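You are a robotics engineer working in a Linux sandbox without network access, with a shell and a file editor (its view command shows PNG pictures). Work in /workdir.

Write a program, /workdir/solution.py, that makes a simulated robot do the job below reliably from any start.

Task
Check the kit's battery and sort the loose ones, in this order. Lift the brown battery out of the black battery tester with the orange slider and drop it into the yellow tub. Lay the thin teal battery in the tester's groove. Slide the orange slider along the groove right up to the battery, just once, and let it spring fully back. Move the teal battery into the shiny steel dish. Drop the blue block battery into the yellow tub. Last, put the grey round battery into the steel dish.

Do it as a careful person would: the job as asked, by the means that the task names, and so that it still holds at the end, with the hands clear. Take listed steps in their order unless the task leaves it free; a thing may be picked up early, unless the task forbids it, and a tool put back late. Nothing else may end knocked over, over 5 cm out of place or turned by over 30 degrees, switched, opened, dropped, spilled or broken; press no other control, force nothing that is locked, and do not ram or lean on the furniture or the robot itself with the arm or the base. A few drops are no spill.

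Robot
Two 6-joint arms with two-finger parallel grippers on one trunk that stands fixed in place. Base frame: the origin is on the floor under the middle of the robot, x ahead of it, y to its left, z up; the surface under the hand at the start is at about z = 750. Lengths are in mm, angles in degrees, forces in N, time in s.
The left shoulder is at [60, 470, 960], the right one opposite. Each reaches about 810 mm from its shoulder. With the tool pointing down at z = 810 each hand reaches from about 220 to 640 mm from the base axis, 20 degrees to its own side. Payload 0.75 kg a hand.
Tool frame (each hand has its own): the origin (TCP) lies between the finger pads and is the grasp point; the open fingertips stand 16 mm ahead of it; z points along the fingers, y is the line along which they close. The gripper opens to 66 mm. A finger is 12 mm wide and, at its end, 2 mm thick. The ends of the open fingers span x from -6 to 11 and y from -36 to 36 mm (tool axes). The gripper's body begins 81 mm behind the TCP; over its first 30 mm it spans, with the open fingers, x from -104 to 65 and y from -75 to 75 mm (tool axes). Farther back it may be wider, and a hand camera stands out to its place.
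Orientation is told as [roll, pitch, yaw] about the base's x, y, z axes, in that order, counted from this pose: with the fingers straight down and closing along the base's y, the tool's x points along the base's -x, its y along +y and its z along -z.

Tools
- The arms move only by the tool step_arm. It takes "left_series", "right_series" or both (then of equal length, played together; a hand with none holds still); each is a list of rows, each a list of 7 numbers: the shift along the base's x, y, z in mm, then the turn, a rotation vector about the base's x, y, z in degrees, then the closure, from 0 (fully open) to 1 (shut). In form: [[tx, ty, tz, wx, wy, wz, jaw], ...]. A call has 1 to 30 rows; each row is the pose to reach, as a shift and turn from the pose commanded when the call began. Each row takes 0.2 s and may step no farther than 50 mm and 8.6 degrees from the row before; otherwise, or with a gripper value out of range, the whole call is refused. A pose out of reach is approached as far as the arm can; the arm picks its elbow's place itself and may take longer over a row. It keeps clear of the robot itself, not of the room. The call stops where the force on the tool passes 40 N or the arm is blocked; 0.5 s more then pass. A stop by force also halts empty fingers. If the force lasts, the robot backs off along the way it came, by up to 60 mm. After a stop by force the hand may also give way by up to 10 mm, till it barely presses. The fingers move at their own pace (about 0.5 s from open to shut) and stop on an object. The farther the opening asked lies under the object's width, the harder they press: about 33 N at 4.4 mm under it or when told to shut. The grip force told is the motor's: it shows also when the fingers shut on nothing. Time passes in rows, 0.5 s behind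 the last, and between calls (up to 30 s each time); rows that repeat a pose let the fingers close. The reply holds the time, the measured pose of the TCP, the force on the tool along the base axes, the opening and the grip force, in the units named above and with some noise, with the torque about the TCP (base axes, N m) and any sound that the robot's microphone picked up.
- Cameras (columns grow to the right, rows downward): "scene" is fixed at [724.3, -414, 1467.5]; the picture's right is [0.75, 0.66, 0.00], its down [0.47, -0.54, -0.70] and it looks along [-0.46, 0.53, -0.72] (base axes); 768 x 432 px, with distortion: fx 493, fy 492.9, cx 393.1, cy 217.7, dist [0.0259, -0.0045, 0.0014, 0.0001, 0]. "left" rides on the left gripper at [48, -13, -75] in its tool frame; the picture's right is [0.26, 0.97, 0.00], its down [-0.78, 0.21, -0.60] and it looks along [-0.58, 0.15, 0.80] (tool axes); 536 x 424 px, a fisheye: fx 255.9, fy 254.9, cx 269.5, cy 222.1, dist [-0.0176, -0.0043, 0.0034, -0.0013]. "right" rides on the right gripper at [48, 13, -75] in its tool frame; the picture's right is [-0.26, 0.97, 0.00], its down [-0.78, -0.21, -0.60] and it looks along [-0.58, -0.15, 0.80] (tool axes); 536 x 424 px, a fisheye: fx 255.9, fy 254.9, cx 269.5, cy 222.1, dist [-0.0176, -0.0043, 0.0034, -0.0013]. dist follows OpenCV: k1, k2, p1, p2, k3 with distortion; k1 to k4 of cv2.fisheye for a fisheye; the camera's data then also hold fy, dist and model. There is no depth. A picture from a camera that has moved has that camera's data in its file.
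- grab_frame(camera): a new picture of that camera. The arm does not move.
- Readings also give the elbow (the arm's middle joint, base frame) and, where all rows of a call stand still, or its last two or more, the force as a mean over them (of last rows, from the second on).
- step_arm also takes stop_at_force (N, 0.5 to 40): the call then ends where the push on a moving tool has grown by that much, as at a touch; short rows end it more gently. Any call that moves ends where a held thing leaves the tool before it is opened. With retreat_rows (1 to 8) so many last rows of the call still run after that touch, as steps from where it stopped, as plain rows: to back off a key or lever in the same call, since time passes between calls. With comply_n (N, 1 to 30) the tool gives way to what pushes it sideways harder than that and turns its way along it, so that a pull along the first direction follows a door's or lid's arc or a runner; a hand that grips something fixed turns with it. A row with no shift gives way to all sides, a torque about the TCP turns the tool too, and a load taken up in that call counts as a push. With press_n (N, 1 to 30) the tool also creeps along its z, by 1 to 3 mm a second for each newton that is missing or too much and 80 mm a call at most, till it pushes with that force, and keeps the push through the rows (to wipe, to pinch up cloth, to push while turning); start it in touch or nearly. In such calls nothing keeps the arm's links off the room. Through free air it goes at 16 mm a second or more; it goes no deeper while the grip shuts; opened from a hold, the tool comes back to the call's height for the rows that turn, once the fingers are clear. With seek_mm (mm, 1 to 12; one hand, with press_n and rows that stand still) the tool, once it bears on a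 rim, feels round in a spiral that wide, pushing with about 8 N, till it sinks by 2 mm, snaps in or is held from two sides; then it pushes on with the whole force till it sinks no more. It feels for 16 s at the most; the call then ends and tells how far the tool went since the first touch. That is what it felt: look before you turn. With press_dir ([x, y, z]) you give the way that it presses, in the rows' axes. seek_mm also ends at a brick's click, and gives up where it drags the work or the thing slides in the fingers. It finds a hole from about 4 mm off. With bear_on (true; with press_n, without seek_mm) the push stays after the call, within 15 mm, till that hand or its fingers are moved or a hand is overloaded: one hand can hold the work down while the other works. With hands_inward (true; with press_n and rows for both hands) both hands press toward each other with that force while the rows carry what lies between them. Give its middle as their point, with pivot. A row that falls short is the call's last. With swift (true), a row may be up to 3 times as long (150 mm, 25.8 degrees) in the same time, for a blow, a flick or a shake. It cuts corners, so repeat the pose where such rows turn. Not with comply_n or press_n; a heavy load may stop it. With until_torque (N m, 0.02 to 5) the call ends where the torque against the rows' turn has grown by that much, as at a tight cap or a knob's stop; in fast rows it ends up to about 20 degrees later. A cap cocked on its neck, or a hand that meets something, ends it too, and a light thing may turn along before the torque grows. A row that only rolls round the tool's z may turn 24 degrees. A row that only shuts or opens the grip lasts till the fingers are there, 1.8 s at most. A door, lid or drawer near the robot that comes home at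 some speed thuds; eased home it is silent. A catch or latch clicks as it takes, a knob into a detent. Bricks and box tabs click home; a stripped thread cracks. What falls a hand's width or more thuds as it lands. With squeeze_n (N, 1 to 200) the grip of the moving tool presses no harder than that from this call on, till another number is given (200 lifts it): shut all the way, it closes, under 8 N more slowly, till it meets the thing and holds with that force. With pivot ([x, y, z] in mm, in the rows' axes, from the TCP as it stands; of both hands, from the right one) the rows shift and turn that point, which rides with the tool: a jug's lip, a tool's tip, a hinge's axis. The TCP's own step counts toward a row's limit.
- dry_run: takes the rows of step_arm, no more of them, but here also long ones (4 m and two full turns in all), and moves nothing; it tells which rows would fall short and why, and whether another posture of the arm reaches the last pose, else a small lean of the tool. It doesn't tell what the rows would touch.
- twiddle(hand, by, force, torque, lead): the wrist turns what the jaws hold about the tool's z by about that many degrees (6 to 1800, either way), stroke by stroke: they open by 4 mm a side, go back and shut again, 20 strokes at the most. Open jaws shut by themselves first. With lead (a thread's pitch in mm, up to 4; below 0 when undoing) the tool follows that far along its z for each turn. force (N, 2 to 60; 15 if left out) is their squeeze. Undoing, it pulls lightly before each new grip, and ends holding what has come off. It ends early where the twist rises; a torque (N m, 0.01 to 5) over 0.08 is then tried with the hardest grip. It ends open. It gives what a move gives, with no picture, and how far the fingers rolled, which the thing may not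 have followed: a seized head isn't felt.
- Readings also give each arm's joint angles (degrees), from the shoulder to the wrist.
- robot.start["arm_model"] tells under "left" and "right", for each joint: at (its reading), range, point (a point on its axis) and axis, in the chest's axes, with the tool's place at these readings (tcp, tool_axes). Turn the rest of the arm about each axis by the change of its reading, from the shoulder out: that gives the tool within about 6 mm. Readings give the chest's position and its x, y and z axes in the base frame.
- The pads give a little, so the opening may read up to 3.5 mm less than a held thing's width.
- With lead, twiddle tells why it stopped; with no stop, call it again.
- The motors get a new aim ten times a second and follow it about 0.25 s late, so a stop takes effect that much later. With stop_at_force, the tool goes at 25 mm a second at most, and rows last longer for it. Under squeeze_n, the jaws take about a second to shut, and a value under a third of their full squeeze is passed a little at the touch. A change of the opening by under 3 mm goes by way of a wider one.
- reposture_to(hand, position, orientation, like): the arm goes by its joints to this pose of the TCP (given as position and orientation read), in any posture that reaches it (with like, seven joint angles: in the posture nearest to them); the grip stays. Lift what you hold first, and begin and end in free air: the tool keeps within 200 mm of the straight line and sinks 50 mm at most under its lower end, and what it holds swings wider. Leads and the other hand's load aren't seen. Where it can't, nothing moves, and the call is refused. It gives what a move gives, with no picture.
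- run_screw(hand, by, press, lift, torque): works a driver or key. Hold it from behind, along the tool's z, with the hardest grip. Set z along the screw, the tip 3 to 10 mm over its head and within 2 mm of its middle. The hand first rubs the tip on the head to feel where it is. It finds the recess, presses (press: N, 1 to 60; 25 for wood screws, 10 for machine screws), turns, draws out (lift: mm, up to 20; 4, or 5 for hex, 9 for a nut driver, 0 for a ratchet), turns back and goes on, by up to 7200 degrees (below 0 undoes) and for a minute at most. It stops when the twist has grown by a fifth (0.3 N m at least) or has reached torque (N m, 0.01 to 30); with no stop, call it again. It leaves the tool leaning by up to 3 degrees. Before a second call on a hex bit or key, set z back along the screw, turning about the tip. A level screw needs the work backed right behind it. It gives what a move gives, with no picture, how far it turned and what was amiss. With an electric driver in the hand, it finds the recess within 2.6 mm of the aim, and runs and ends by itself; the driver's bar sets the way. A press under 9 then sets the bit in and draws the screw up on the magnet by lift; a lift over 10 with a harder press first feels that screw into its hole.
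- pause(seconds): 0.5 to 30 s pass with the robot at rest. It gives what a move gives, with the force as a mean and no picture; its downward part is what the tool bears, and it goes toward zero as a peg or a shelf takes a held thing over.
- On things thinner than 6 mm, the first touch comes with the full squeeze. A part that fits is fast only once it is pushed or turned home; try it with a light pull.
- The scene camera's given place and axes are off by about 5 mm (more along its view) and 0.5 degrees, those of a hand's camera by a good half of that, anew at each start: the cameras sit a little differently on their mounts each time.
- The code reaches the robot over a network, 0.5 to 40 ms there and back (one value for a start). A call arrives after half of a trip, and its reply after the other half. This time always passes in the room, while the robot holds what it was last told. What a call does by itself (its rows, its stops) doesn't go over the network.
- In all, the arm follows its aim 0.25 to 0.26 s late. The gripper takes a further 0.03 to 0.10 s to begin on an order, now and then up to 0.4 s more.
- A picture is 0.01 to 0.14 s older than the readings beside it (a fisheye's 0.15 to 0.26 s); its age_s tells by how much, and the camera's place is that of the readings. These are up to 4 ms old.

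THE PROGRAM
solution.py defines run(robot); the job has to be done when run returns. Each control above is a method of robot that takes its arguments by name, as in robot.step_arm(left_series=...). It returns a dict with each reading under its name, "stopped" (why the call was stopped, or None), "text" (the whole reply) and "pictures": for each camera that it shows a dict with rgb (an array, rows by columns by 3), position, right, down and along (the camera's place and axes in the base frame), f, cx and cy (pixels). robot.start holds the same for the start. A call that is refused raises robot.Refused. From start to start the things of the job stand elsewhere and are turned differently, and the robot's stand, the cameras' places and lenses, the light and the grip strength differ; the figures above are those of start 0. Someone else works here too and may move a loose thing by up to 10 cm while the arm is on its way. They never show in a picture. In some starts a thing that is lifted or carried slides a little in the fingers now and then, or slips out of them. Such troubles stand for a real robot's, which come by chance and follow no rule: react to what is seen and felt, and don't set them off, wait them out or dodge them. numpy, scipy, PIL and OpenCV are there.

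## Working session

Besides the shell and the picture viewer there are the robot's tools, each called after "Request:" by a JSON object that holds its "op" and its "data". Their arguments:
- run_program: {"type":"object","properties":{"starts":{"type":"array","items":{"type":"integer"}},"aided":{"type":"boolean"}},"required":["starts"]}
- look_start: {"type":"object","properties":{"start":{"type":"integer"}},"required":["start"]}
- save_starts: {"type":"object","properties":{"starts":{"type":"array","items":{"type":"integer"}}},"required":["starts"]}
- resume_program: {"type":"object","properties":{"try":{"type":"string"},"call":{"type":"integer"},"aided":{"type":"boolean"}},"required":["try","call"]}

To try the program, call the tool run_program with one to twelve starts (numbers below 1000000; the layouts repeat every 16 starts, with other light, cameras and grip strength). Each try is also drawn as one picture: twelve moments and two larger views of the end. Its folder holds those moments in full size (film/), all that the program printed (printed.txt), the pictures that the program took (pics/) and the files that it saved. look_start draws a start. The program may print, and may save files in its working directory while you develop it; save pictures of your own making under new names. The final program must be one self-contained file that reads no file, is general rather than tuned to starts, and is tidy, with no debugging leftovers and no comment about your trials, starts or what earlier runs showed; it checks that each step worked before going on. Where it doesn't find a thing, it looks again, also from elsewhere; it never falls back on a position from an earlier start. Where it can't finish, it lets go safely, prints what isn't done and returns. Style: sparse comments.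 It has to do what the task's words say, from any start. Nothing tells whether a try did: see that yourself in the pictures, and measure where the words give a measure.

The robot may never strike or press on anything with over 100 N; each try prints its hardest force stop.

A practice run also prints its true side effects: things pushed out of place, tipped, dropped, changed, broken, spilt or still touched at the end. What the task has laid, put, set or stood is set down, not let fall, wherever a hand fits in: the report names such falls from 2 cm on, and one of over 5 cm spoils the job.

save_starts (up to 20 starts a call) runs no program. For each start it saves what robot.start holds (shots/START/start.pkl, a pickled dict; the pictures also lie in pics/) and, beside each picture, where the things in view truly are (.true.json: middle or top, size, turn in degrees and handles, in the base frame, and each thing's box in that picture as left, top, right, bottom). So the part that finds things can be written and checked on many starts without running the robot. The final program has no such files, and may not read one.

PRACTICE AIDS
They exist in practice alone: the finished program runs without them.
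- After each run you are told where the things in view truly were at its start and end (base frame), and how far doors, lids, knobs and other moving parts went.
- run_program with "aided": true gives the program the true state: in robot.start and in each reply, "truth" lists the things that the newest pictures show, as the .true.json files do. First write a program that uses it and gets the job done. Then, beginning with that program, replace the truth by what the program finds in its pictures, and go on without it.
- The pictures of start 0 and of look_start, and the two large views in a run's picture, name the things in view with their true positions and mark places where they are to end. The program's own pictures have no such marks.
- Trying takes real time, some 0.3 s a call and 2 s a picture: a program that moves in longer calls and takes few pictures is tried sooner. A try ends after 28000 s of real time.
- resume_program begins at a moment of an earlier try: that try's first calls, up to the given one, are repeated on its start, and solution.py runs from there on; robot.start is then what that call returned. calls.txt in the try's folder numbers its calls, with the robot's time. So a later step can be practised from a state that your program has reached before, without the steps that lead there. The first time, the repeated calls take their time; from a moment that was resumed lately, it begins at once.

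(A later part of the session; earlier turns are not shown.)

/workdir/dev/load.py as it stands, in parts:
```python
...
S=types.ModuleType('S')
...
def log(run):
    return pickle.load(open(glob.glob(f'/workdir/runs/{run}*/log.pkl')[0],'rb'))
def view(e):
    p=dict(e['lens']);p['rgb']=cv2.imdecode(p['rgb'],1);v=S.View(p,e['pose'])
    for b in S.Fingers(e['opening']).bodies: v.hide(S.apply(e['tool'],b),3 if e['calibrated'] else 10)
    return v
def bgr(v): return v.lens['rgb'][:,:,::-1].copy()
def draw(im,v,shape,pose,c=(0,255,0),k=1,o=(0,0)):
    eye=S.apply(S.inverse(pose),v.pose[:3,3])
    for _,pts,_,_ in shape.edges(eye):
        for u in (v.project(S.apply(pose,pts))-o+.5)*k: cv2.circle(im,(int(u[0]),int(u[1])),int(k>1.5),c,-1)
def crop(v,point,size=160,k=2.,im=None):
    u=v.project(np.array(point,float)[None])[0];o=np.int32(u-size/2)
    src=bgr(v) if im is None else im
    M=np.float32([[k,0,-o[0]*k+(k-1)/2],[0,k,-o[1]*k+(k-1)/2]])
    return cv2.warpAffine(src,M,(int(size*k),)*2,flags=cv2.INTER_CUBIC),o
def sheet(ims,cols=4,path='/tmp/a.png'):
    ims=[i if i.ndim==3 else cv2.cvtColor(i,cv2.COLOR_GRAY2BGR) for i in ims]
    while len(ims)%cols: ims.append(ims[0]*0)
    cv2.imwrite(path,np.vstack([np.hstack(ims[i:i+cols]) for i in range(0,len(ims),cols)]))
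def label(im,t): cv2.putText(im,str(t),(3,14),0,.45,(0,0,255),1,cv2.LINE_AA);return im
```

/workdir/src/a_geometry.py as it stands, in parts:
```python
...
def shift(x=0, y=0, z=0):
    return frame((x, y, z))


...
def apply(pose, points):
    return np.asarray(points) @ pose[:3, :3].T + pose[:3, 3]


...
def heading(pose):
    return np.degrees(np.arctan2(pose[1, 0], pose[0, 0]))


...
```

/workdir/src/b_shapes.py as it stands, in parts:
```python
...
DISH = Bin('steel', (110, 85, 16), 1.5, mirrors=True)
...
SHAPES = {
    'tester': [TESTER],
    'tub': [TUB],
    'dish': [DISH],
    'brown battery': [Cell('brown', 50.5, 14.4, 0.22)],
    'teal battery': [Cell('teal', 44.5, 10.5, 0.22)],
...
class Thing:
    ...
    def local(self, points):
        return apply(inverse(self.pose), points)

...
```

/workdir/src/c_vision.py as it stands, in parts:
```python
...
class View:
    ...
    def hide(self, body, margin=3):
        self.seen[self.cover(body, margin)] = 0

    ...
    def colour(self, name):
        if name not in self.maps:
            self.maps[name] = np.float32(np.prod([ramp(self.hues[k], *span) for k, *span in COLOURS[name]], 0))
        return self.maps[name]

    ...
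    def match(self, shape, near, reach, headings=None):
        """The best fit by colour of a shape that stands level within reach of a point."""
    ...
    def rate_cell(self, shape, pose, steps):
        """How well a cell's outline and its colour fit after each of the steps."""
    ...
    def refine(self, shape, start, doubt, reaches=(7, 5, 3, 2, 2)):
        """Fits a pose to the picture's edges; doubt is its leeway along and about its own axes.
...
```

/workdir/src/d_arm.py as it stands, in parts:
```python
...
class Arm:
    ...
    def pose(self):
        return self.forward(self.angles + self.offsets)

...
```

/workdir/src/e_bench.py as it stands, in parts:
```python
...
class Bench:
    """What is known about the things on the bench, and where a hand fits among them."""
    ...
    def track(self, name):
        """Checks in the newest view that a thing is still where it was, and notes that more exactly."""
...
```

```bash
cd /workdir; cut -c1-170 runs/014_start0/trace.txt | grep -v 'track tester = True' | sed -n '14,200p'
```

```text
  35.8 #16   < search = True  
  40.0 #18     spot tester = True <[369.9  58.  765.4] [87.  0. -0.]>0.53 err [-0.1 -3.   1.4] -3 [0.9s]
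  43.8 #20     spot tester = True <[375.3  66.  760.6] [88.  0. -0.]>0.57 err [ 5.3  5.  -3.4] -2 [1.0s]
  49.7 #22     spot tester = True <[380.4  59.5 770.5] [89.  0. -0.]>0.42 err [10.4 -1.5  6.5] -1 [0.9s]
  53.4 #24     spot tester = True <[379.3  64.3 764.7] [89.  0. -0.]>0.65 err [9.3 3.3 0.7] -1 [0.8s]
  53.4 #24   offsets True [ 1.8 -0.2  0.3 -3.9 -0.3  2.2] mount [ 48.6 -14.6 -72.7] res [0.4 0.6 0.6 0.5 0.7 0.1] <[373.8  59.4 764. ] [89.  0. -0.]>
  53.4 #24  < calibrate = None  
  53.4 #24  > search block battery None
  60.0 #26     spot block battery = True <[308.4 167.5 769.2] [168.   0.  -0.]>0.52 err [ 4.4 -2.5 -4.8] -5 [2.1s]
  60.0 #26  < search = True  
  60.0 #26  > search dish None
  64.9 #28     spot dish = True <[478.  -80.1 758.8] [160.   0.  -0.]>0.77 err [ 5.  -2.1  0.8] -0 [0.7s]
  64.9 #28  < search = True  
  64.9 #28  > search tub None
  75.5 #32     spot tub = True <[ 344.4 -130.1  781.8] [ 1.  0. -0.]>0.71 err [-0.6 -0.1 -3.2] 1 [0.4s]
  75.5 #32  < search = True  
  75.5 #32  > bring brown battery tub
  75.5 #32   > pick brown battery ((0 tub) (6 relay))
  75.5 #32      plan_pick brown battery = (right <[373.8  56.2 787.5] [89. -0. 20.]>)  [0.2s]
  78.9 #34      track brown battery = True <[368.4  62.6 771.1] [91.  0. -0.]>0.32 err [-1.6  1.6  0.1] 1 [0.1s]
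  78.9 #34      plan_pick brown battery = (right <[368.5  59.5 787.4] [91.  0. 20.]>)  [0.2s]
  78.9 #34      hover brown battery = <[368.5  59.5 787.4] [91.  0. 20.]>  [0.7s]
  83.5 #38      track brown battery = True <[367.7  66.5 770.4] [91.  0. -0.]>0.28 err [-2.3  5.5 -0.6] 1 [0.2s]
  86.1 #41      track brown battery = True <[367.7  66.5 770.4] [91.  0. -0.]>0.30 err [-2.3  5.5 -0.6] 1 [0.1s]
  86.1 #41      close_in brown battery = <[367.7  63.3 786.7] [91.  0. 20.]>  [0.4s]
  89.7 #43      touch_down <[367.7  63.3 786.7] [91.  0. 20.]> = 0.87 [ 0.5  0.9  0.9 -0.  -0.1  0.1] [0.0s]
  91.0 #44      shut 12.6
  94.8 #46   < pick = True  
  94.8 #46   > put brown battery ((0 tub) (6 relay))
  94.8 #47      SLID -7.499999999999998
  97.9 #49      track tub = True <[ 345.2 -130.4  782.5] [ 1.  0. -0.]>1.00 err [ 0.2 -0.4 -2.5] 1 [0.0s]
  97.9 #49      hover tub = <[ 346.9 -120.9  811.3] [80.  0. -0.]>  [0.6s]
 101.3 #52      track tub = True <[ 344.3 -130.4  782.1] [ 1.  0. -0.]>1.00 err [-0.7 -0.4 -2.9] 1 [0.1s]
 101.3 #52      close_in tub = <[ 346.  -120.9  811. ] [80.  0.  0.]>  [0.6s]
 104.5 #54   < put = None  
 104.5 #54   > has_arrived brown battery tub
 109.2 #58      track tub = True <[ 344.4 -130.4  782.4] [ 1.  0. -0.]>1.00 err [-0.6 -0.4 -2.6] 1 [0.0s]
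 109.2 #58      spot brown battery = False  [0.4s]
 109.2 #58   < has_arrived = True  
 109.2 #58  < bring = None  
 109.2 #58  > bring teal battery tester
 109.2 #58   > search teal battery None
 119.3 #62      spot teal battery = True <[553.2 124.5 755.2] [90.  0. -0.]>0.46 err [4.2 0.5 0.2] -0 [2.0s]
 119.3 #62   < search = True  
 119.3 #62   > pick teal battery ((0 tester) (6 relay))
 119.3 #62      plan_pick teal battery = (left <[551.5 119.3 768.9] [-92.  -7. -10.]>)  [0.4s]
 124.6 #64      track teal battery = True <[553.5 125.5 755.2] [90.  0. -0.]>0.49 err [4.5 1.5 0.2] -0 [0.1s]
 124.6 #64      plan_pick teal battery = (left <[551.7 115.3 768.9] [-92.  -7. -10.]>)  [0.2s]
 124.6 #64      hover teal battery = <[551.7 115.3 768.9] [-92.  -7. -10.]>  [0.7s]
 129.7 #68      track teal battery = True <[552.5 124.5 755.2] [90.  0. -0.]>0.48 err [3.5 0.5 0.2] -0 [0.1s]
 129.7 #68      close_in teal battery = <[550.7 114.3 768.9] [-92.  -7. -10.]>  [0.1s]
 133.2 #70      touch_down <[550.7 114.3 768.9] [-92.  -7. -10.]> = -0.03 [-0.5  0.  -0.  -0.2  0.3 -0.2] [0.0s]
 134.5 #71      shut 9.1
 138.5 #73   < pick = True  
 138.5 #73   > put teal battery ((0 tester) (6 relay))
 141.4 #76      hover tester = <[375.3  50.9 788.1] [-91.   0. -10.]>  [0.5s]
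 144.9 #79      close_in tester = <[374.8  49.9 787.2] [-91.   0. -10.]>  [0.5s]
 149.9 #82      touch_down <[374.8  49.9 787.2] [-91.   0. -10.]> = -1.37 [ 0.6  0.  -1.4 -0.2  0.5  0.2] [0.0s]
 151.2 #83   < put = None  
 151.2 #83   > has_arrived teal battery tester
 156.3 #87      spot teal battery = True <[381.5  58.7 769.2] [88.  0. -0.]>0.49 err [ 4.5 -2.3  0.2] -1 [0.5s]
 156.3 #87   < has_arrived = True  
 156.3 #87  < bring = None  
 156.3 #87  > push_slider
 156.3 #87     plan_push = (left <[381.   22.8 790.4] [-91.   0.  -0.]>)  [0.0s]
 158.3 #89     track teal battery = True <[382.   58.8 769.6] [89.  0. -0.]>0.51 err [ 5.  -2.2  0.6] -0 [0.1s]
 158.3 #89     plan_push = (left <[381.5  22.9 790.2] [-91.   0.  -0.]>)  [0.0s]
 158.3 #89     hover tester = <[381.5  22.9 790.2] [-91.   0.  -0.]>  [0.3s]
 162.8 #93     close_in tester = <[381.5  22.3 789.7] [-91.   0.  -0.]>  [0.1s]
 167.0 #96     shut 14.8
 167.0 #97     hand_on_tester = -36.07  [0.1s]
 170.0 #98   TEXT heard: click
 170.0 #99     hand_on_tester = -23.52  [0.1s]
 176.8 #104    slider_offset = -1.00  [0.0s]
 176.8 #104 < push_slider = None  
 176.8 #104 > bring teal battery dish
 176.8 #104  > pick teal battery ((0 dish) (6 relay))
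 176.8 #104     plan_pick teal battery = (right <[383.2  58.8 787.6] [90. -0. 20.]>)  [3.0s]
 189.9 #108     track teal battery = True <[378.8  71.1 769.3] [92.  0. -0.]>0.32 err [-0.2  0.1  0.3] 2 [0.2s]
 189.9 #108     plan_pick teal battery = (right <[378.9  67.2 787.5] [91.  1. 20.]>)  [1.9s]
 189.9 #108     hover teal battery = <[378.9  67.2 787.5] [91.  1. 20.]>  [5.3s]
 196.4 #112     track teal battery = True <[376.4  70.2 767.8] [92.  0. -0.]>0.40 err [-2.6 -0.8 -1.2] 2 [0.2s]
 196.4 #112     close_in teal battery = <[376.5  66.3 786.1] [92.  1. 20.]>  [0.3s]
 200.3 #114     touch_down <[376.5  66.3 786.1] [92.  1. 20.]> = 1.36 [ 1.6  2.   1.4  0.1 -0.2 -0.2] [0.0s]
 201.6 #115     shut 9.0
 205.4 #117  < pick = True  
 205.4 #117  > put teal battery ((0 dish) (6 relay))
 208.3 #120     track dish = True <[473.6 -78.7 754.9] [161.   0.  -0.]>0.90 err [ 0.6 -0.7 -3.1] 1 [0.0s]
 208.3 #120     hover dish = <[494.5 -79.3 771.9] [72. -6. 19.]>  [1.0s]
 212.5 #123     track dish = True <[472.2 -78.4 754.3] [161.   0.  -0.]>0.99 err [-0.8 -0.4 -3.7] 1 [0.0s]
 212.5 #123     close_in dish = <[493.1 -79.  771.3] [72. -6. 19.]>  [0.3s]
 216.2 #125     touch_down <[493.1 -79.  771.3] [72. -6. 19.]> = 1.64 [ 0.1  0.9  1.6  0.1 -0.1  0.2] [0.0s]
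 217.3 #126  < put = None  
 217.3 #126  > has_arrived teal battery dish
 222.8 #130     track dish = True <[473.2 -77.8 754.9] [162.   0.  -0.]>0.90 err [ 0.2  0.2 -3.1] 2 [0.1s]
 222.8 #130     spot teal battery = True <[496.  -74.5 755.2] [72.  0. -0.]>0.53 err [-0.  -0.5 -1.8] 1 [0.7s]
 222.8 #130  < has_arrived = True  
 222.8 #130 < bring = None  
 222.8 #130 > bring block battery tub
 222.8 #130  > pick block battery ((0 tub) (6 relay))
 222.8 #130     plan_pick block battery = (left <[310.9 166.9 778.2] [-12.   0.  -0.]>)  [0.2s]
 231.3 #133     track block battery = True <[307.8 166.3 771.4] [174.   0.  -0.]>0.91 err [ 3.8 -3.7 -2.6] 1 [0.1s]
 231.3 #133     plan_pick block battery = (left <[310.4 166.1 780.4] [-6.  0. -0.]>)  [0.4s]
 231.3 #133     hover block battery = <[310.4 166.1 780.4] [-6.  0. -0.]>  [0.8s]
 235.9 #137     track block battery = True <[308.2 167.6 769.8] [177.   0.  -0.]>0.63 err [ 4.2 -2.4 -4.2] 4 [0.1s]
 235.9 #137     close_in block battery = <[310.8 167.5 778.8] [-3.  0. -0.]>  [0.1s]
 239.2 #139     shut 16.5
 243.2 #141  < pick = True  
 243.2 #141  > put block battery ((0 tub) (6 relay))
 247.3 #144     track tub = True <[ 352.9 -134.7  784.6] [ 1.  0. -0.]>0.81 err [ 7.9 -4.7 -0.4] 1 [0.1s]
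 248.6 #145     hover tub = <[ 351.9 -132.7  823.7] [-67. -13. -27.]>  [0.2s]
 251.0 #148     track tub = True <[ 351.1 -133.4  785.5] [-1.  0. -0.]>0.93 err [ 6.1 -3.4  0.5] -1 [0.1s]
 251.0 #148     close_in tub = <[ 350.2 -131.3  824.6] [-69. -12. -28.]>  [0.1s]
 253.9 #150  < put = None  
 253.9 #150  > has_arrived block battery tub
 258.4 #154     track tub = True <[ 351.  -132.4  785.6] [-1.  0. -0.]>1.00 err [ 6.  -2.4  0.6] -1 [0.0s]
 258.4 #154     spot block battery = False  [2.8s]
 258.4 #154  < has_arrived = True  
 258.4 #154 < bring = None  
 258.4 #154 > bring grey battery dish
 258.4 #154  > search grey battery None
 266.8 #157     spot grey battery = True <[376.  312.5 757.2] [90.  0. -0.]>0.49 err [ 2.  -0.5  0.2] -0 [0.7s]
 266.8 #157  < search = True  
 266.8 #157  > pick grey battery ((0 dish) (6 relay))
 266.8 #157     plan_pick grey battery = (left <[376.  309.9 766.5] [-90.   0.  -0.]>)  [4.2s]
 275.4 #159     track grey battery = True <[375.5 312.5 757.2] [89.  0. -0.]>0.51 err [ 1.5 -0.5  0.2] -1 [0.1s]
 275.4 #159     plan_pick grey battery = (left <[375.5 309.9 766.5] [-91.   0.  -0.]>)  [3.6s]
 275.4 #159     hover grey battery = <[375.5 309.9 766.5] [-91.   0.  -0.]>  [8.0s]
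 284.2 #163     track grey battery = True <[375.5 311.5 757.2] [90.  0. -0.]>0.49 err [ 1.5 -1.5  0.2] -0 [0.1s]
 284.2 #163     close_in grey battery = <[375.5 308.9 766.5] [-90.   0.  -0.]>  [0.1s]
 288.5 #166     touch_down <[375.5 308.9 766.5] [-90.   0.  -0.]> = -0.23 [ 0.1 -0.4 -0.2 -0.1  0.2  0.4] [0.0s]
 289.8 #167     shut 12.9
 293.8 #169  < pick = True  
 293.8 #169  > put grey battery ((0 dish) (6 relay))
 298.2 #172     hover relay = <[240.   -2.6 766.5] [-90.   0.  -0.]>  [1.2s]
 305.3 #174     touch_down <[240.   -2.6 766.5] [-90.   0.  -0.]> = 1.22 [-0.6 -0.2  1.2  0.1  0.5  0.4] [0.0s]
 306.6 #175  < put = None  
 306.6 #175  > has_arrived grey battery dish
 312.1 #179     spot grey battery = True <[236.3   0.3 757.2] [90.  0. -0.]>0.50 err [ 3.3 -4.7  0.2] -2 [2.2s]
 312.1 #179  < has_arrived = False  
 312.1 #179  > pick grey battery ((0 dish) (16 relay))
 312.1 #179     plan_pick grey battery = (right <[236.3   2.9 766.5] [90.  0. -0.]>)  [1.3s]
 325.0 #182     track grey battery = True <[230.3   4.3 757.2] [93.  0. -0.]>0.51 err [-2.7 -0.7  0.2] 2 [0.1s]
 325.0 #182     plan_pick grey battery = (right <[230.2   6.9 766.5] [93.  0. -0.]>)  [0.6s]
 326.8 #183     hover grey battery = <[230.2   6.9 766.5] [93.  0. -0.]>  [2.2s]
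 331.4 #187     track grey battery = True <[229.6   3.3 757.2] [93.  0. -0.]>0.33 err [-3.4 -1.7  0.2] 2 [0.1s]
 331.4 #187     close_in grey battery = <[229.5   5.9 766.5] [93.  0. -0.]>  [0.1s]
 334.6 #189     touch_down <[229.5   5.9 766.5] [93.  0. -0.]> = 0.16 [-0.7 -1.6  0.2 -0.5  0.3  0.2] [0.0s]
 335.9 #190     shut 12.7
 340.0 #192  < pick = True  
 340.0 #192  > put grey battery ((0 dish) (16 relay))
 343.0 #195     track dish = True <[473.  -76.3 755.2] [162.   0.  -0.]>0.91 err [-0.   1.7 -2.8] 2 [0.0s]
 343.0 #195     track dish = True <[473.  -76.3 755.2] [162.   0.  -0.]>0.91 err [-0.   1.7 -2.8] 2 [0.0s]
 343.0 #195     track teal battery = True <[495.9 -72.6 753.9] [71.  0. -0.]>0.48 err [-0.1  1.4 -3.1] -0 [0.0s]
 343.0 #195     hover dish = <[454.8 -67.6 765.2] [72.  0. -0.]>  [0.6s]
 346.6 #198     track dish = False  [0.0s]
 350.5 #200     close_in dish = None  [0.3s]
 352.3 #203     track dish = True <[472.9 -76.6 755. ] [162.   0.  -0.]>0.91 err [-0.1  1.4 -3. ] 2 [0.0s]
 352.3 #203     track dish = True <[472.9 -76.5 755. ] [162.   0.  -0.]>0.91 err [-0.1  1.5 -3. ] 2 [0.0s]
 352.3 #203     track teal battery = True <[495.6 -73.3 753.8] [71.  0. -0.]>0.49 err [-0.4  0.7 -3.2] -0 [0.0s]
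 352.3 #203     hover dish = <[454.7 -67.7 765. ] [72.  0. -0.]>  [0.6s]
 356.1 #206     track dish = False  [0.0s]
 360.1 #208     close_in dish = None  [0.4s]
 360.1 #210     track dish = True <[472.3 -76.8 754.3] [162.   0.  -0.]>0.81 err [-0.7  1.2 -3.7] 2 [0.0s]
 360.1 #210     track dish = True <[472.3 -76.8 754.3] [162.   0.  -0.]>0.81 err [-0.7  1.2 -3.7] 2 [0.0s]
 360.1 #210     track teal battery = True <[494.9 -73.  753. ] [72.  0. -0.]>0.50 err [-1.1  1.  -4. ] 1 [0.0s]
 362.2 #211     hover dish = <[454.1 -68.  764.3] [72.  0. -0.]>  [0.5s]
 365.6 #214     track dish = False  [0.0s]
 369.5 #216     close_in dish = None  [0.2s]
 369.5 #218     track dish = True <[472.6 -76.4 754.8] [162.   0.  -0.]>0.81 err [-0.4  1.6 -3.2] 2 [0.0s]
 369.5 #218     track dish = True <[472.6 -76.4 754.8] [162.   0.  -0.]>0.81 err [-0.4  1.6 -3.2] 2 [0.0s]
 369.5 #218     track teal battery = True <[495.5 -72.6 753.6] [72.  0. -0.]>0.50 err [-0.5  1.4 -3.4] 1 [0.0s]
 369.5 #218     hover dish = <[454.4 -67.6 764.8] [72.  0. -0.]>  [0.5s]
 373.7 #221     track dish = False  [0.0s]
 377.6 #223     close_in dish = None  [0.3s]
 379.6 #226     track dish = True <[472.3 -76.4 754.7] [162.   0.  -0.]>0.91 err [-0.7  1.6 -3.3] 2 [0.0s]
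 379.6 #226     track dish = True <[472.3 -76.5 754.7] [162.   0.  -0.]>0.91 err [-0.7  1.5 -3.3] 2 [0.0s]
 379.6 #226     track teal battery = True <[495.2 -72.7 753.5] [71.  0. -0.]>0.49 err [-0.8  1.3 -3.5] -0 [0.1s]
 379.6 #226     hover dish = <[454.2 -67.7 764.7] [72.  0. -0.]>  [0.7s]
 383.5 #229     track dish = False  [0.0s]
 387.4 #231     close_in dish = None  [0.3s]
 387.4 #231  > put grey battery ((0 bench))
 401.5 #242     hover bench = <[ 380.  -237.4  766.5] [90.  0. -0.]>  [3.5s]
 410.4 #246     touch_down <[ 380.  -237.4  766.5] [90.  0. -0.]> = -3.50 [-1.9 -0.8 -3.5 -0.4  0.4  0.1] [0.0s]
 411.5 #247  < put = None  
 411.5 #247 > withdraw
 419.8 #250 < withdraw = None  
```

```bash
cd /workdir; cat > dev/vw.py <<'EOF'
"""python3 dev/vw.py RUN n1,n2,.. [colour] : logged views with the believed things drawn"""
from load import *
L=log(sys.argv[1]); ims=[]
for n in map(int,sys.argv[2].split(',')):
    e=min(L['views'],key=lambda e:abs(e['n']-n)); v=view(e); im=bgr(v)
    for k,(i,p) in e['things'].items():
        if np.linalg.norm(p[:3,3]-v.pose[:3,3])<300:
            try: draw(im,v,S.SHAPES[k][i],p)
            except ValueError: pass
    if e['load']: draw(im,v,S.SHAPES[{'blue':'block'}.get(e['load'][0],e['load'][0])+' battery'][0],e['tool']@e['load'][1],(0,0,255))
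    ims.append(label(im,e['n']))
    if len(sys.argv)>3: ims.append(np.uint8(255*v.colour(sys.argv[3])*v.seen+60*(1-v.seen)))
sheet(ims,min(len(ims),3 if len(sys.argv)<4 else 4))
EOF
python3 dev/vw.py 014_start0 47,198,195 steel;  cut -c1-170 runs/014_start1/trace.txt | grep -E 'False|None  \[|SLID|STOP|TEXT|touch|shut|slider_off|hand_on'
```

```text
  85.0 #38      touch_down <[369.3  60.3 786.9] [91.  0. 20.]> = 0.90 [ 0.7  1.5  0.9  0.  -0.4  0.1] [0.0s]
  86.3 #39      shut 12.6
 104.9 #53      spot brown battery = False  [0.5s]
 128.9 #65      touch_down <[544.2 113.8 768.9] [-91.  -7. -10.]> = 0.75 [-0.6 -0.7  0.8 -0.2  0.1 -0.4] [0.0s]
 130.2 #66      shut 9.2
 145.7 #77      touch_down <[368.9  52.7 786.7] [-89.  -0. -10.]> = -1.05 [ 0.3 -0.7 -1.  -0.2  0.3  0.2] [0.0s]
 164.5 #91     shut 15.2
 164.5 #92     hand_on_tester = -36.54  [0.1s]
 167.6 #93   TEXT heard: click
 167.6 #94     hand_on_tester = -23.76  [0.1s]
 174.2 #99     slider_offset = -1.00  [0.0s]
 186.9 #107     touch_down <[370.5  72.3 786.4] [-89.  -0. -10.]> = 1.14 [ 1.4  0.1  1.1 -0.2 -0.1  0.1] [0.0s]
 188.2 #108     shut 8.9
 194.6 #113     track dish = False  [0.0s]
 194.6 #113     spot dish = False  [0.3s]
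 204.3 #118   STOPPED stopped in row 13 (left hand): the held thing left the tool; the commanded pose is now the measured one [-6.9, 10.2, -2.8]
 204.3 #118   TEXT heard: thud
 205.8 #120     spot_in_dish teal battery = False  [1.2s]
 205.8 #120     spot teal battery = False  [1.5s]
 210.5 #122  < has_arrived = False  
 229.7 #130     touch_down <[487.2  37.9 768. ] [-108.    9.  -27.]> = 1.33 [ 0.4 -0.7  1.3 -0.3  0.5 -0.2] [0.0s]
 231.0 #131     shut 9.2
 235.3 #134     SLID 1.4999999999999716
 248.8 #141     touch_down <[457.8 -55.2 770. ] [-49. -19. -21.]> = 1.81 [ 2.1 -1.5  1.8 -0.3 -0.1  0.1] [0.0s]
 271.9 #156     shut 16.6
 290.5 #171     spot block battery = False  [3.5s]
 318.6 #181     touch_down <[371.9 259.  766.5] [15.  0. -0.]> = 0.22 [-0.7  0.7  0.2 -0.2  0.4 -0. ] [0.0s]
 319.9 #182     shut 12.9
 337.2 #189     touch_down <[240.   -2.6 766.5] [-90.   0.  -0.]> = -0.13 [-0.3  0.4 -0.1  0.1  0.2  0.1] [0.0s]
 344.0 #194  < has_arrived = False  
 365.5 #203     touch_down <[242.2   4.9 766.5] [90.  0. -0.]> = 0.39 [ 1.  -1.2  0.4 -0.4  0.2  0.1] [0.0s]
 366.8 #204     shut 12.9
 382.3 #214     touch_down <[467.5 -98.8 768.1] [17.  0. -0.]> = -1.51 [-0.3 -0.6 -1.5 -0.  -0.1  0.1] [0.0s]
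```

View /tmp/a.png

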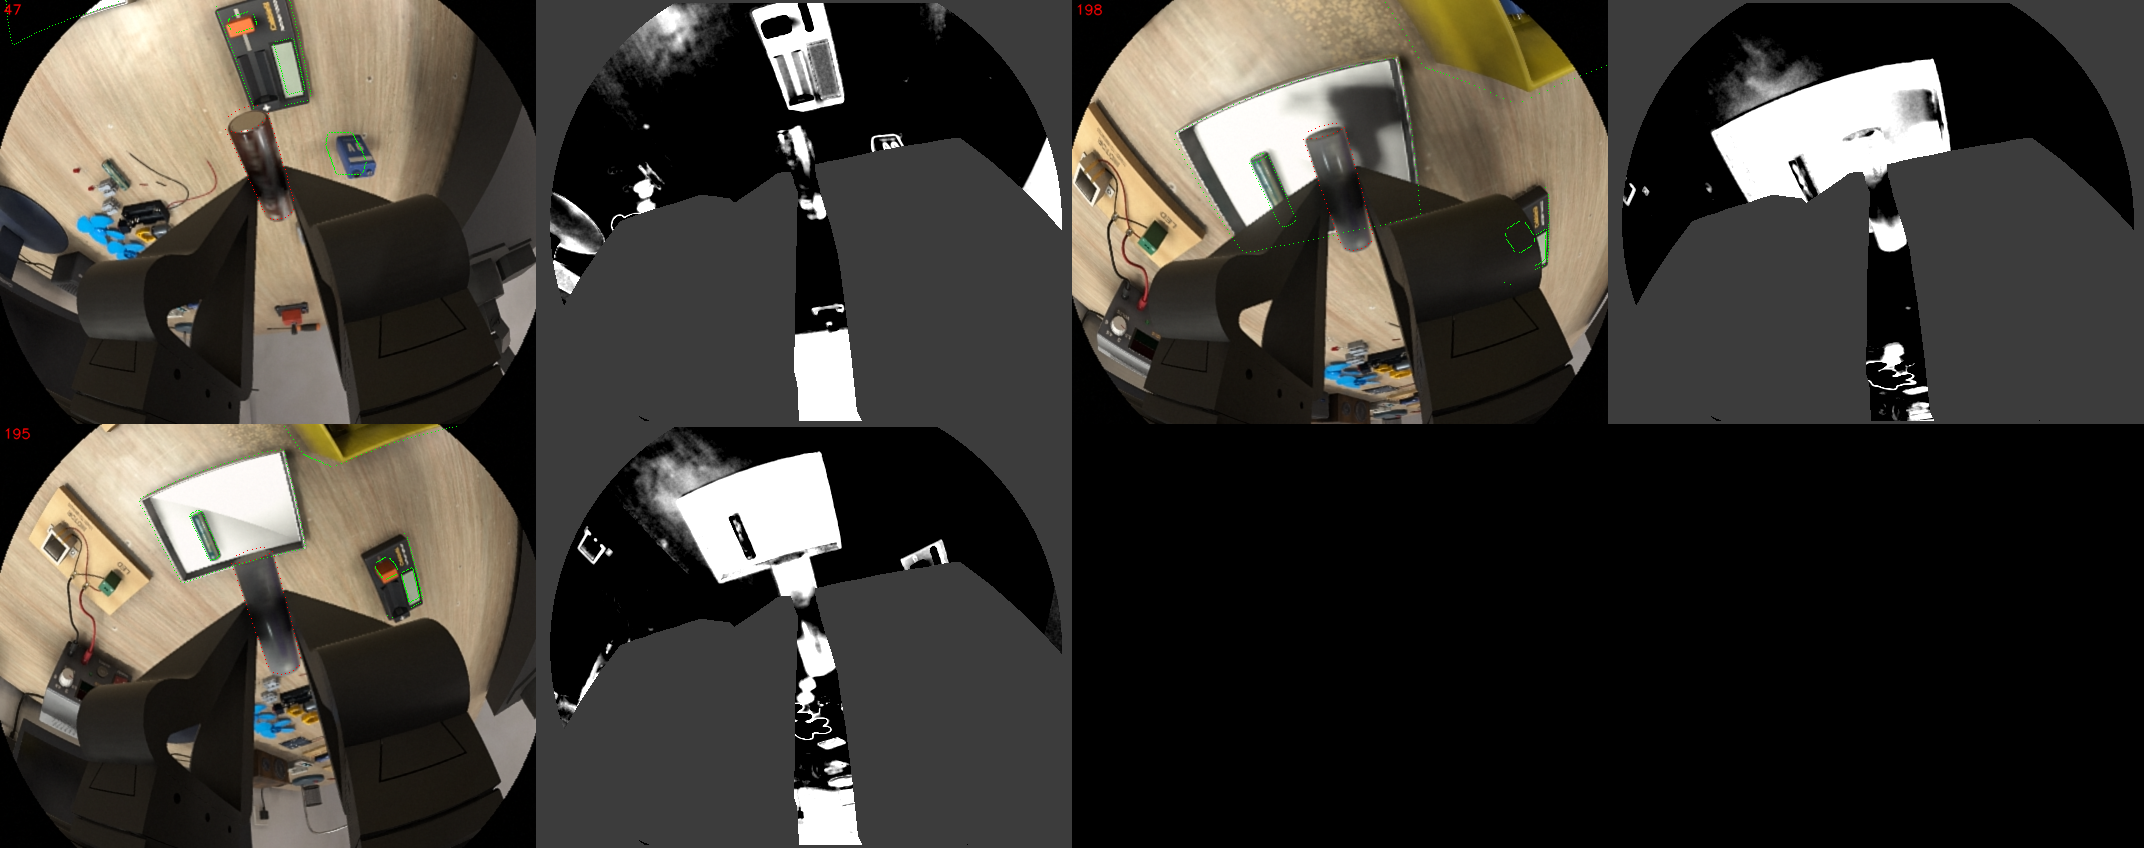

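```bash
cd /workdir; cat > /tmp/t.py <<'EOF'
import sys; sys.path.insert(0,'/workdir/dev')
from veval import *
L=log('014_start0')
e=[e for e in L['views'] if e['n']==198][0]; v=view(e); v.hide(S.apply(e['tool']@e['load'][1],S.SHAPES['grey battery'][0].body),5)
p=e['things']['dish'][1].copy(); p[2,3]=758
g=v.match(S.DISH,p[:3,3],12,[S.heading(p)]); print(g.score,g.place-p[:3,3],v.refine(S.DISH,g.pose,S.DISH.leeway).score, v.refine(S.DISH,p,S.DISH.leeway).score)
ims=[]
for n in (47,49,52):
    e=[e for e in L['views'] if e['n']==n][0]; v=view(e); sh=S.SHAPES['brown battery'][0]; p=e['tool']@e['load'][1]
    im,o=crop(v,p[:3,3],180,2.5); draw(im,v,sh,p,(0,255,0),2.5,o); draw(im,v,sh,p@S.shift(x=7.5),(0,0,255),2.5,o); ims.append(im)
    print(v.rate_cell(sh,p,[(x,0,0) for x in range(-3,12)])[0].round(2).tolist())
sheet(ims,3)
EOF
python3 /tmp/t.py;  cut -c1-170 runs/014_start1/trace.txt | sed -n '/#110/,/#130/p'
```

```text
0.6274687051773071 [ -8.5 -11.3   0. ] 0.18672556 0.99289006
[0.53, 0.49, 0.57, 0.66, 0.61, 0.66, 0.56, 0.46, 0.47, 0.46, 0.51, 0.52, 0.49, 0.5, 0.47]
[0.6, 0.6, 0.66, 0.67, 0.71, 0.7, 0.61, 0.48, 0.5, 0.48, 0.53, 0.54, 0.52, 0.54, 0.51]
[0.61, 0.54, 0.64, 0.67, 0.68, 0.73, 0.68, 0.58, 0.58, 0.54, 0.59, 0.63, 0.61, 0.57, 0.57]
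 192.0 #110  < pick = True  
 192.0 #110  > put teal battery ((0 dish) (6 relay))
 194.6 #113     track dish = False  [0.0s]
 194.6 #113     spot dish = False  [0.3s]
 194.6 #113   > search dish None
 198.1 #115      spot dish = True <[454.2 -83.6 749.7] [105.   0.  -0.]>0.80 err [-3.8 -4.6 -8.3] -0 [0.4s]
 200.0 #117      spot dish = True <[454.9 -79.7 758.2] [105.   0.  -0.]>0.74 err [-3.1 -0.7  0.2] -0 [0.4s]
 200.0 #117   < search = True  
 204.3 #118   STOPPED stopped in row 13 (left hand): the held thing left the tool; the commanded pose is now the measured one [-6.9, 10.2, -2.8]
 204.3 #118   TEXT heard: thud
 204.3 #118  > has_arrived teal battery dish
 205.8 #120     track dish = True <[454.2 -79.3 758.6] [105.   0.  -0.]>0.78 err [-3.8 -0.3  0.6] -0 [0.0s]
 205.8 #120     track dish = True <[454.2 -79.3 758.6] [105.   0.  -0.]>0.78 err [-3.8 -0.3  0.6] -0 [0.0s]
 205.8 #120     spot_in_dish teal battery = False  [1.2s]
 205.8 #120     spot teal battery = False  [1.5s]
 205.8 #120   > search teal battery
 210.5 #122      spot teal battery = True <[487.   36.5 755.2] [70.  0. -0.]>0.76 err [-3.   2.5  0.2] -2 [0.7s]
 210.5 #122   < search = True  
 210.5 #122  < has_arrived = False  
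 210.5 #122  > pick teal battery ((0 dish) (6 relay))
 210.5 #122     plan_pick teal battery = (left <[488.3  40.2 768. ] [-107.    9.  -27.]>)  [3.1s]
 218.6 #124     track teal battery = True <[487.   35.  755.2] [70.  0. -0.]>0.74 err [-3.   1.   0.2] -2 [0.1s]
 218.6 #124     plan_pick teal battery = (left <[488.3  38.6 768. ] [-108.    9.  -27.]>)  [2.6s]
 218.6 #124     hover teal battery = <[488.3  38.6 768. ] [-108.    9.  -27.]>  [5.9s]
 226.3 #128     track teal battery = True <[485.9  34.3 755.2] [70.  0. -0.]>0.66 err [-4.1  0.3  0.2] -2 [0.1s]
 226.3 #128     close_in teal battery = <[487.2  37.9 768. ] [-108.    9.  -27.]>  [0.2s]
 229.7 #130     touch_down <[487.2  37.9 768. ] [-108.    9.  -27.]> = 1.33 [ 0.4 -0.7  1.3 -0.3  0.5 -0.2] [0.0s]
```

View /tmp/a.png

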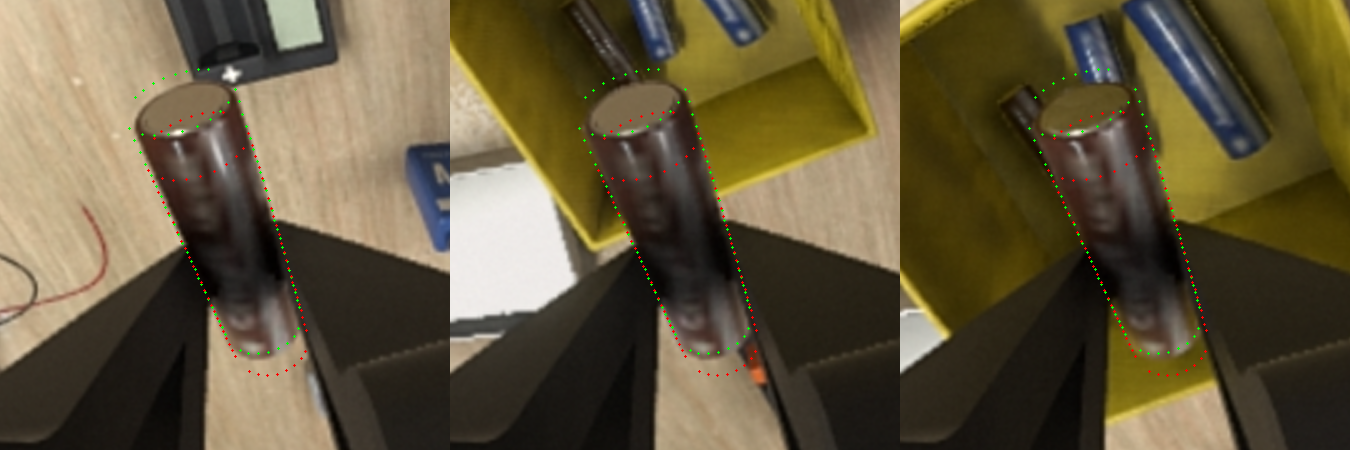

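```bash
cd /workdir; cat > /tmp/t.py <<'EOF'
import sys; sys.path.insert(0,'/workdir/dev')
from veval import *
L=log('014_start0')
ims=[]
for n in (34,38,41):
    e=[e for e in L['views'] if e['n']==n][0]; v=view(e); sh=S.SHAPES['brown battery'][0]
    b=S.Bench(); b.view=v; b.things={k:S.Thing(S.SHAPES[k][i],p) for k,(i,p) in e['things'].items()}
    b.track('brown battery'); T=b.things['tester']; p=b.things['brown battery'].pose; print(T.place,T.local(p[:3,3]))
    im,o=crop(v,p[:3,3],200,2.5); draw(im,v,sh,p,(0,255,0),2.5,o); draw(im,v,S.TESTER,T.pose,(0,0,255),2.5,o); ims.append(im)
    print([a.round(2).tolist() for a in v.rate_cell(sh,T.pose@S.shift(z=7.2),[(x,0,0) for x in range(-6,8)])])
sheet(ims,3)
EOF
python3 /tmp/t.py
```

```text
[368.7  61.7 763.8] [1.  0.2 7.2]
[[0.65, 0.63, 0.65, 0.72, 0.73, 0.75, 0.76, 0.75, 0.77, 0.73, 0.76, 0.76, 0.74, 0.7], [0.18000000715255737, 0.23999999463558197, 0.20999999344348907, 0.23999999463558197, 0.27000001072883606, 0.30000001192092896, 0.3199999928474426, 0.4000000059604645, 0.30000001192092896, 0.27000001072883606, 0.27000001072883606, 0.2800000011920929, 0.25999999046325684, 0.23999999463558197]]
[367.8  61.  763.2] [5.5 0.  7.2]
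[[0.68, 0.67, 0.63, 0.69, 0.72, 0.73, 0.74, 0.69, 0.69, 0.68, 0.75, 0.76, 0.77, 0.74], [0.23000000417232513, 0.25, 0.3100000023841858, 0.30000001192092896, 0.3100000023841858, 0.3700000047683716, 0.4000000059604645, 0.4099999964237213, 0.4300000071525574, 0.3799999952316284, 0.3700000047683716, 0.3700000047683716, 0.3400000035762787, 0.33000001311302185]]
[367.8  61.  763.2] [5.5 0.  7.2]
[[0.63, 0.65, 0.62, 0.65, 0.71, 0.72, 0.74, 0.69, 0.71, 0.72, 0.74, 0.76, 0.77, 0.74], [0.25999999046325684, 0.2800000011920929, 0.3199999928474426, 0.28999999165534973, 0.28999999165534973, 0.36000001430511475, 0.41999998688697815, 0.44999998807907104, 0.46000000834465027, 0.4099999964237213, 0.38999998569488525, 0.4000000059604645, 0.3799999952316284, 0.3799999952316284]]
```

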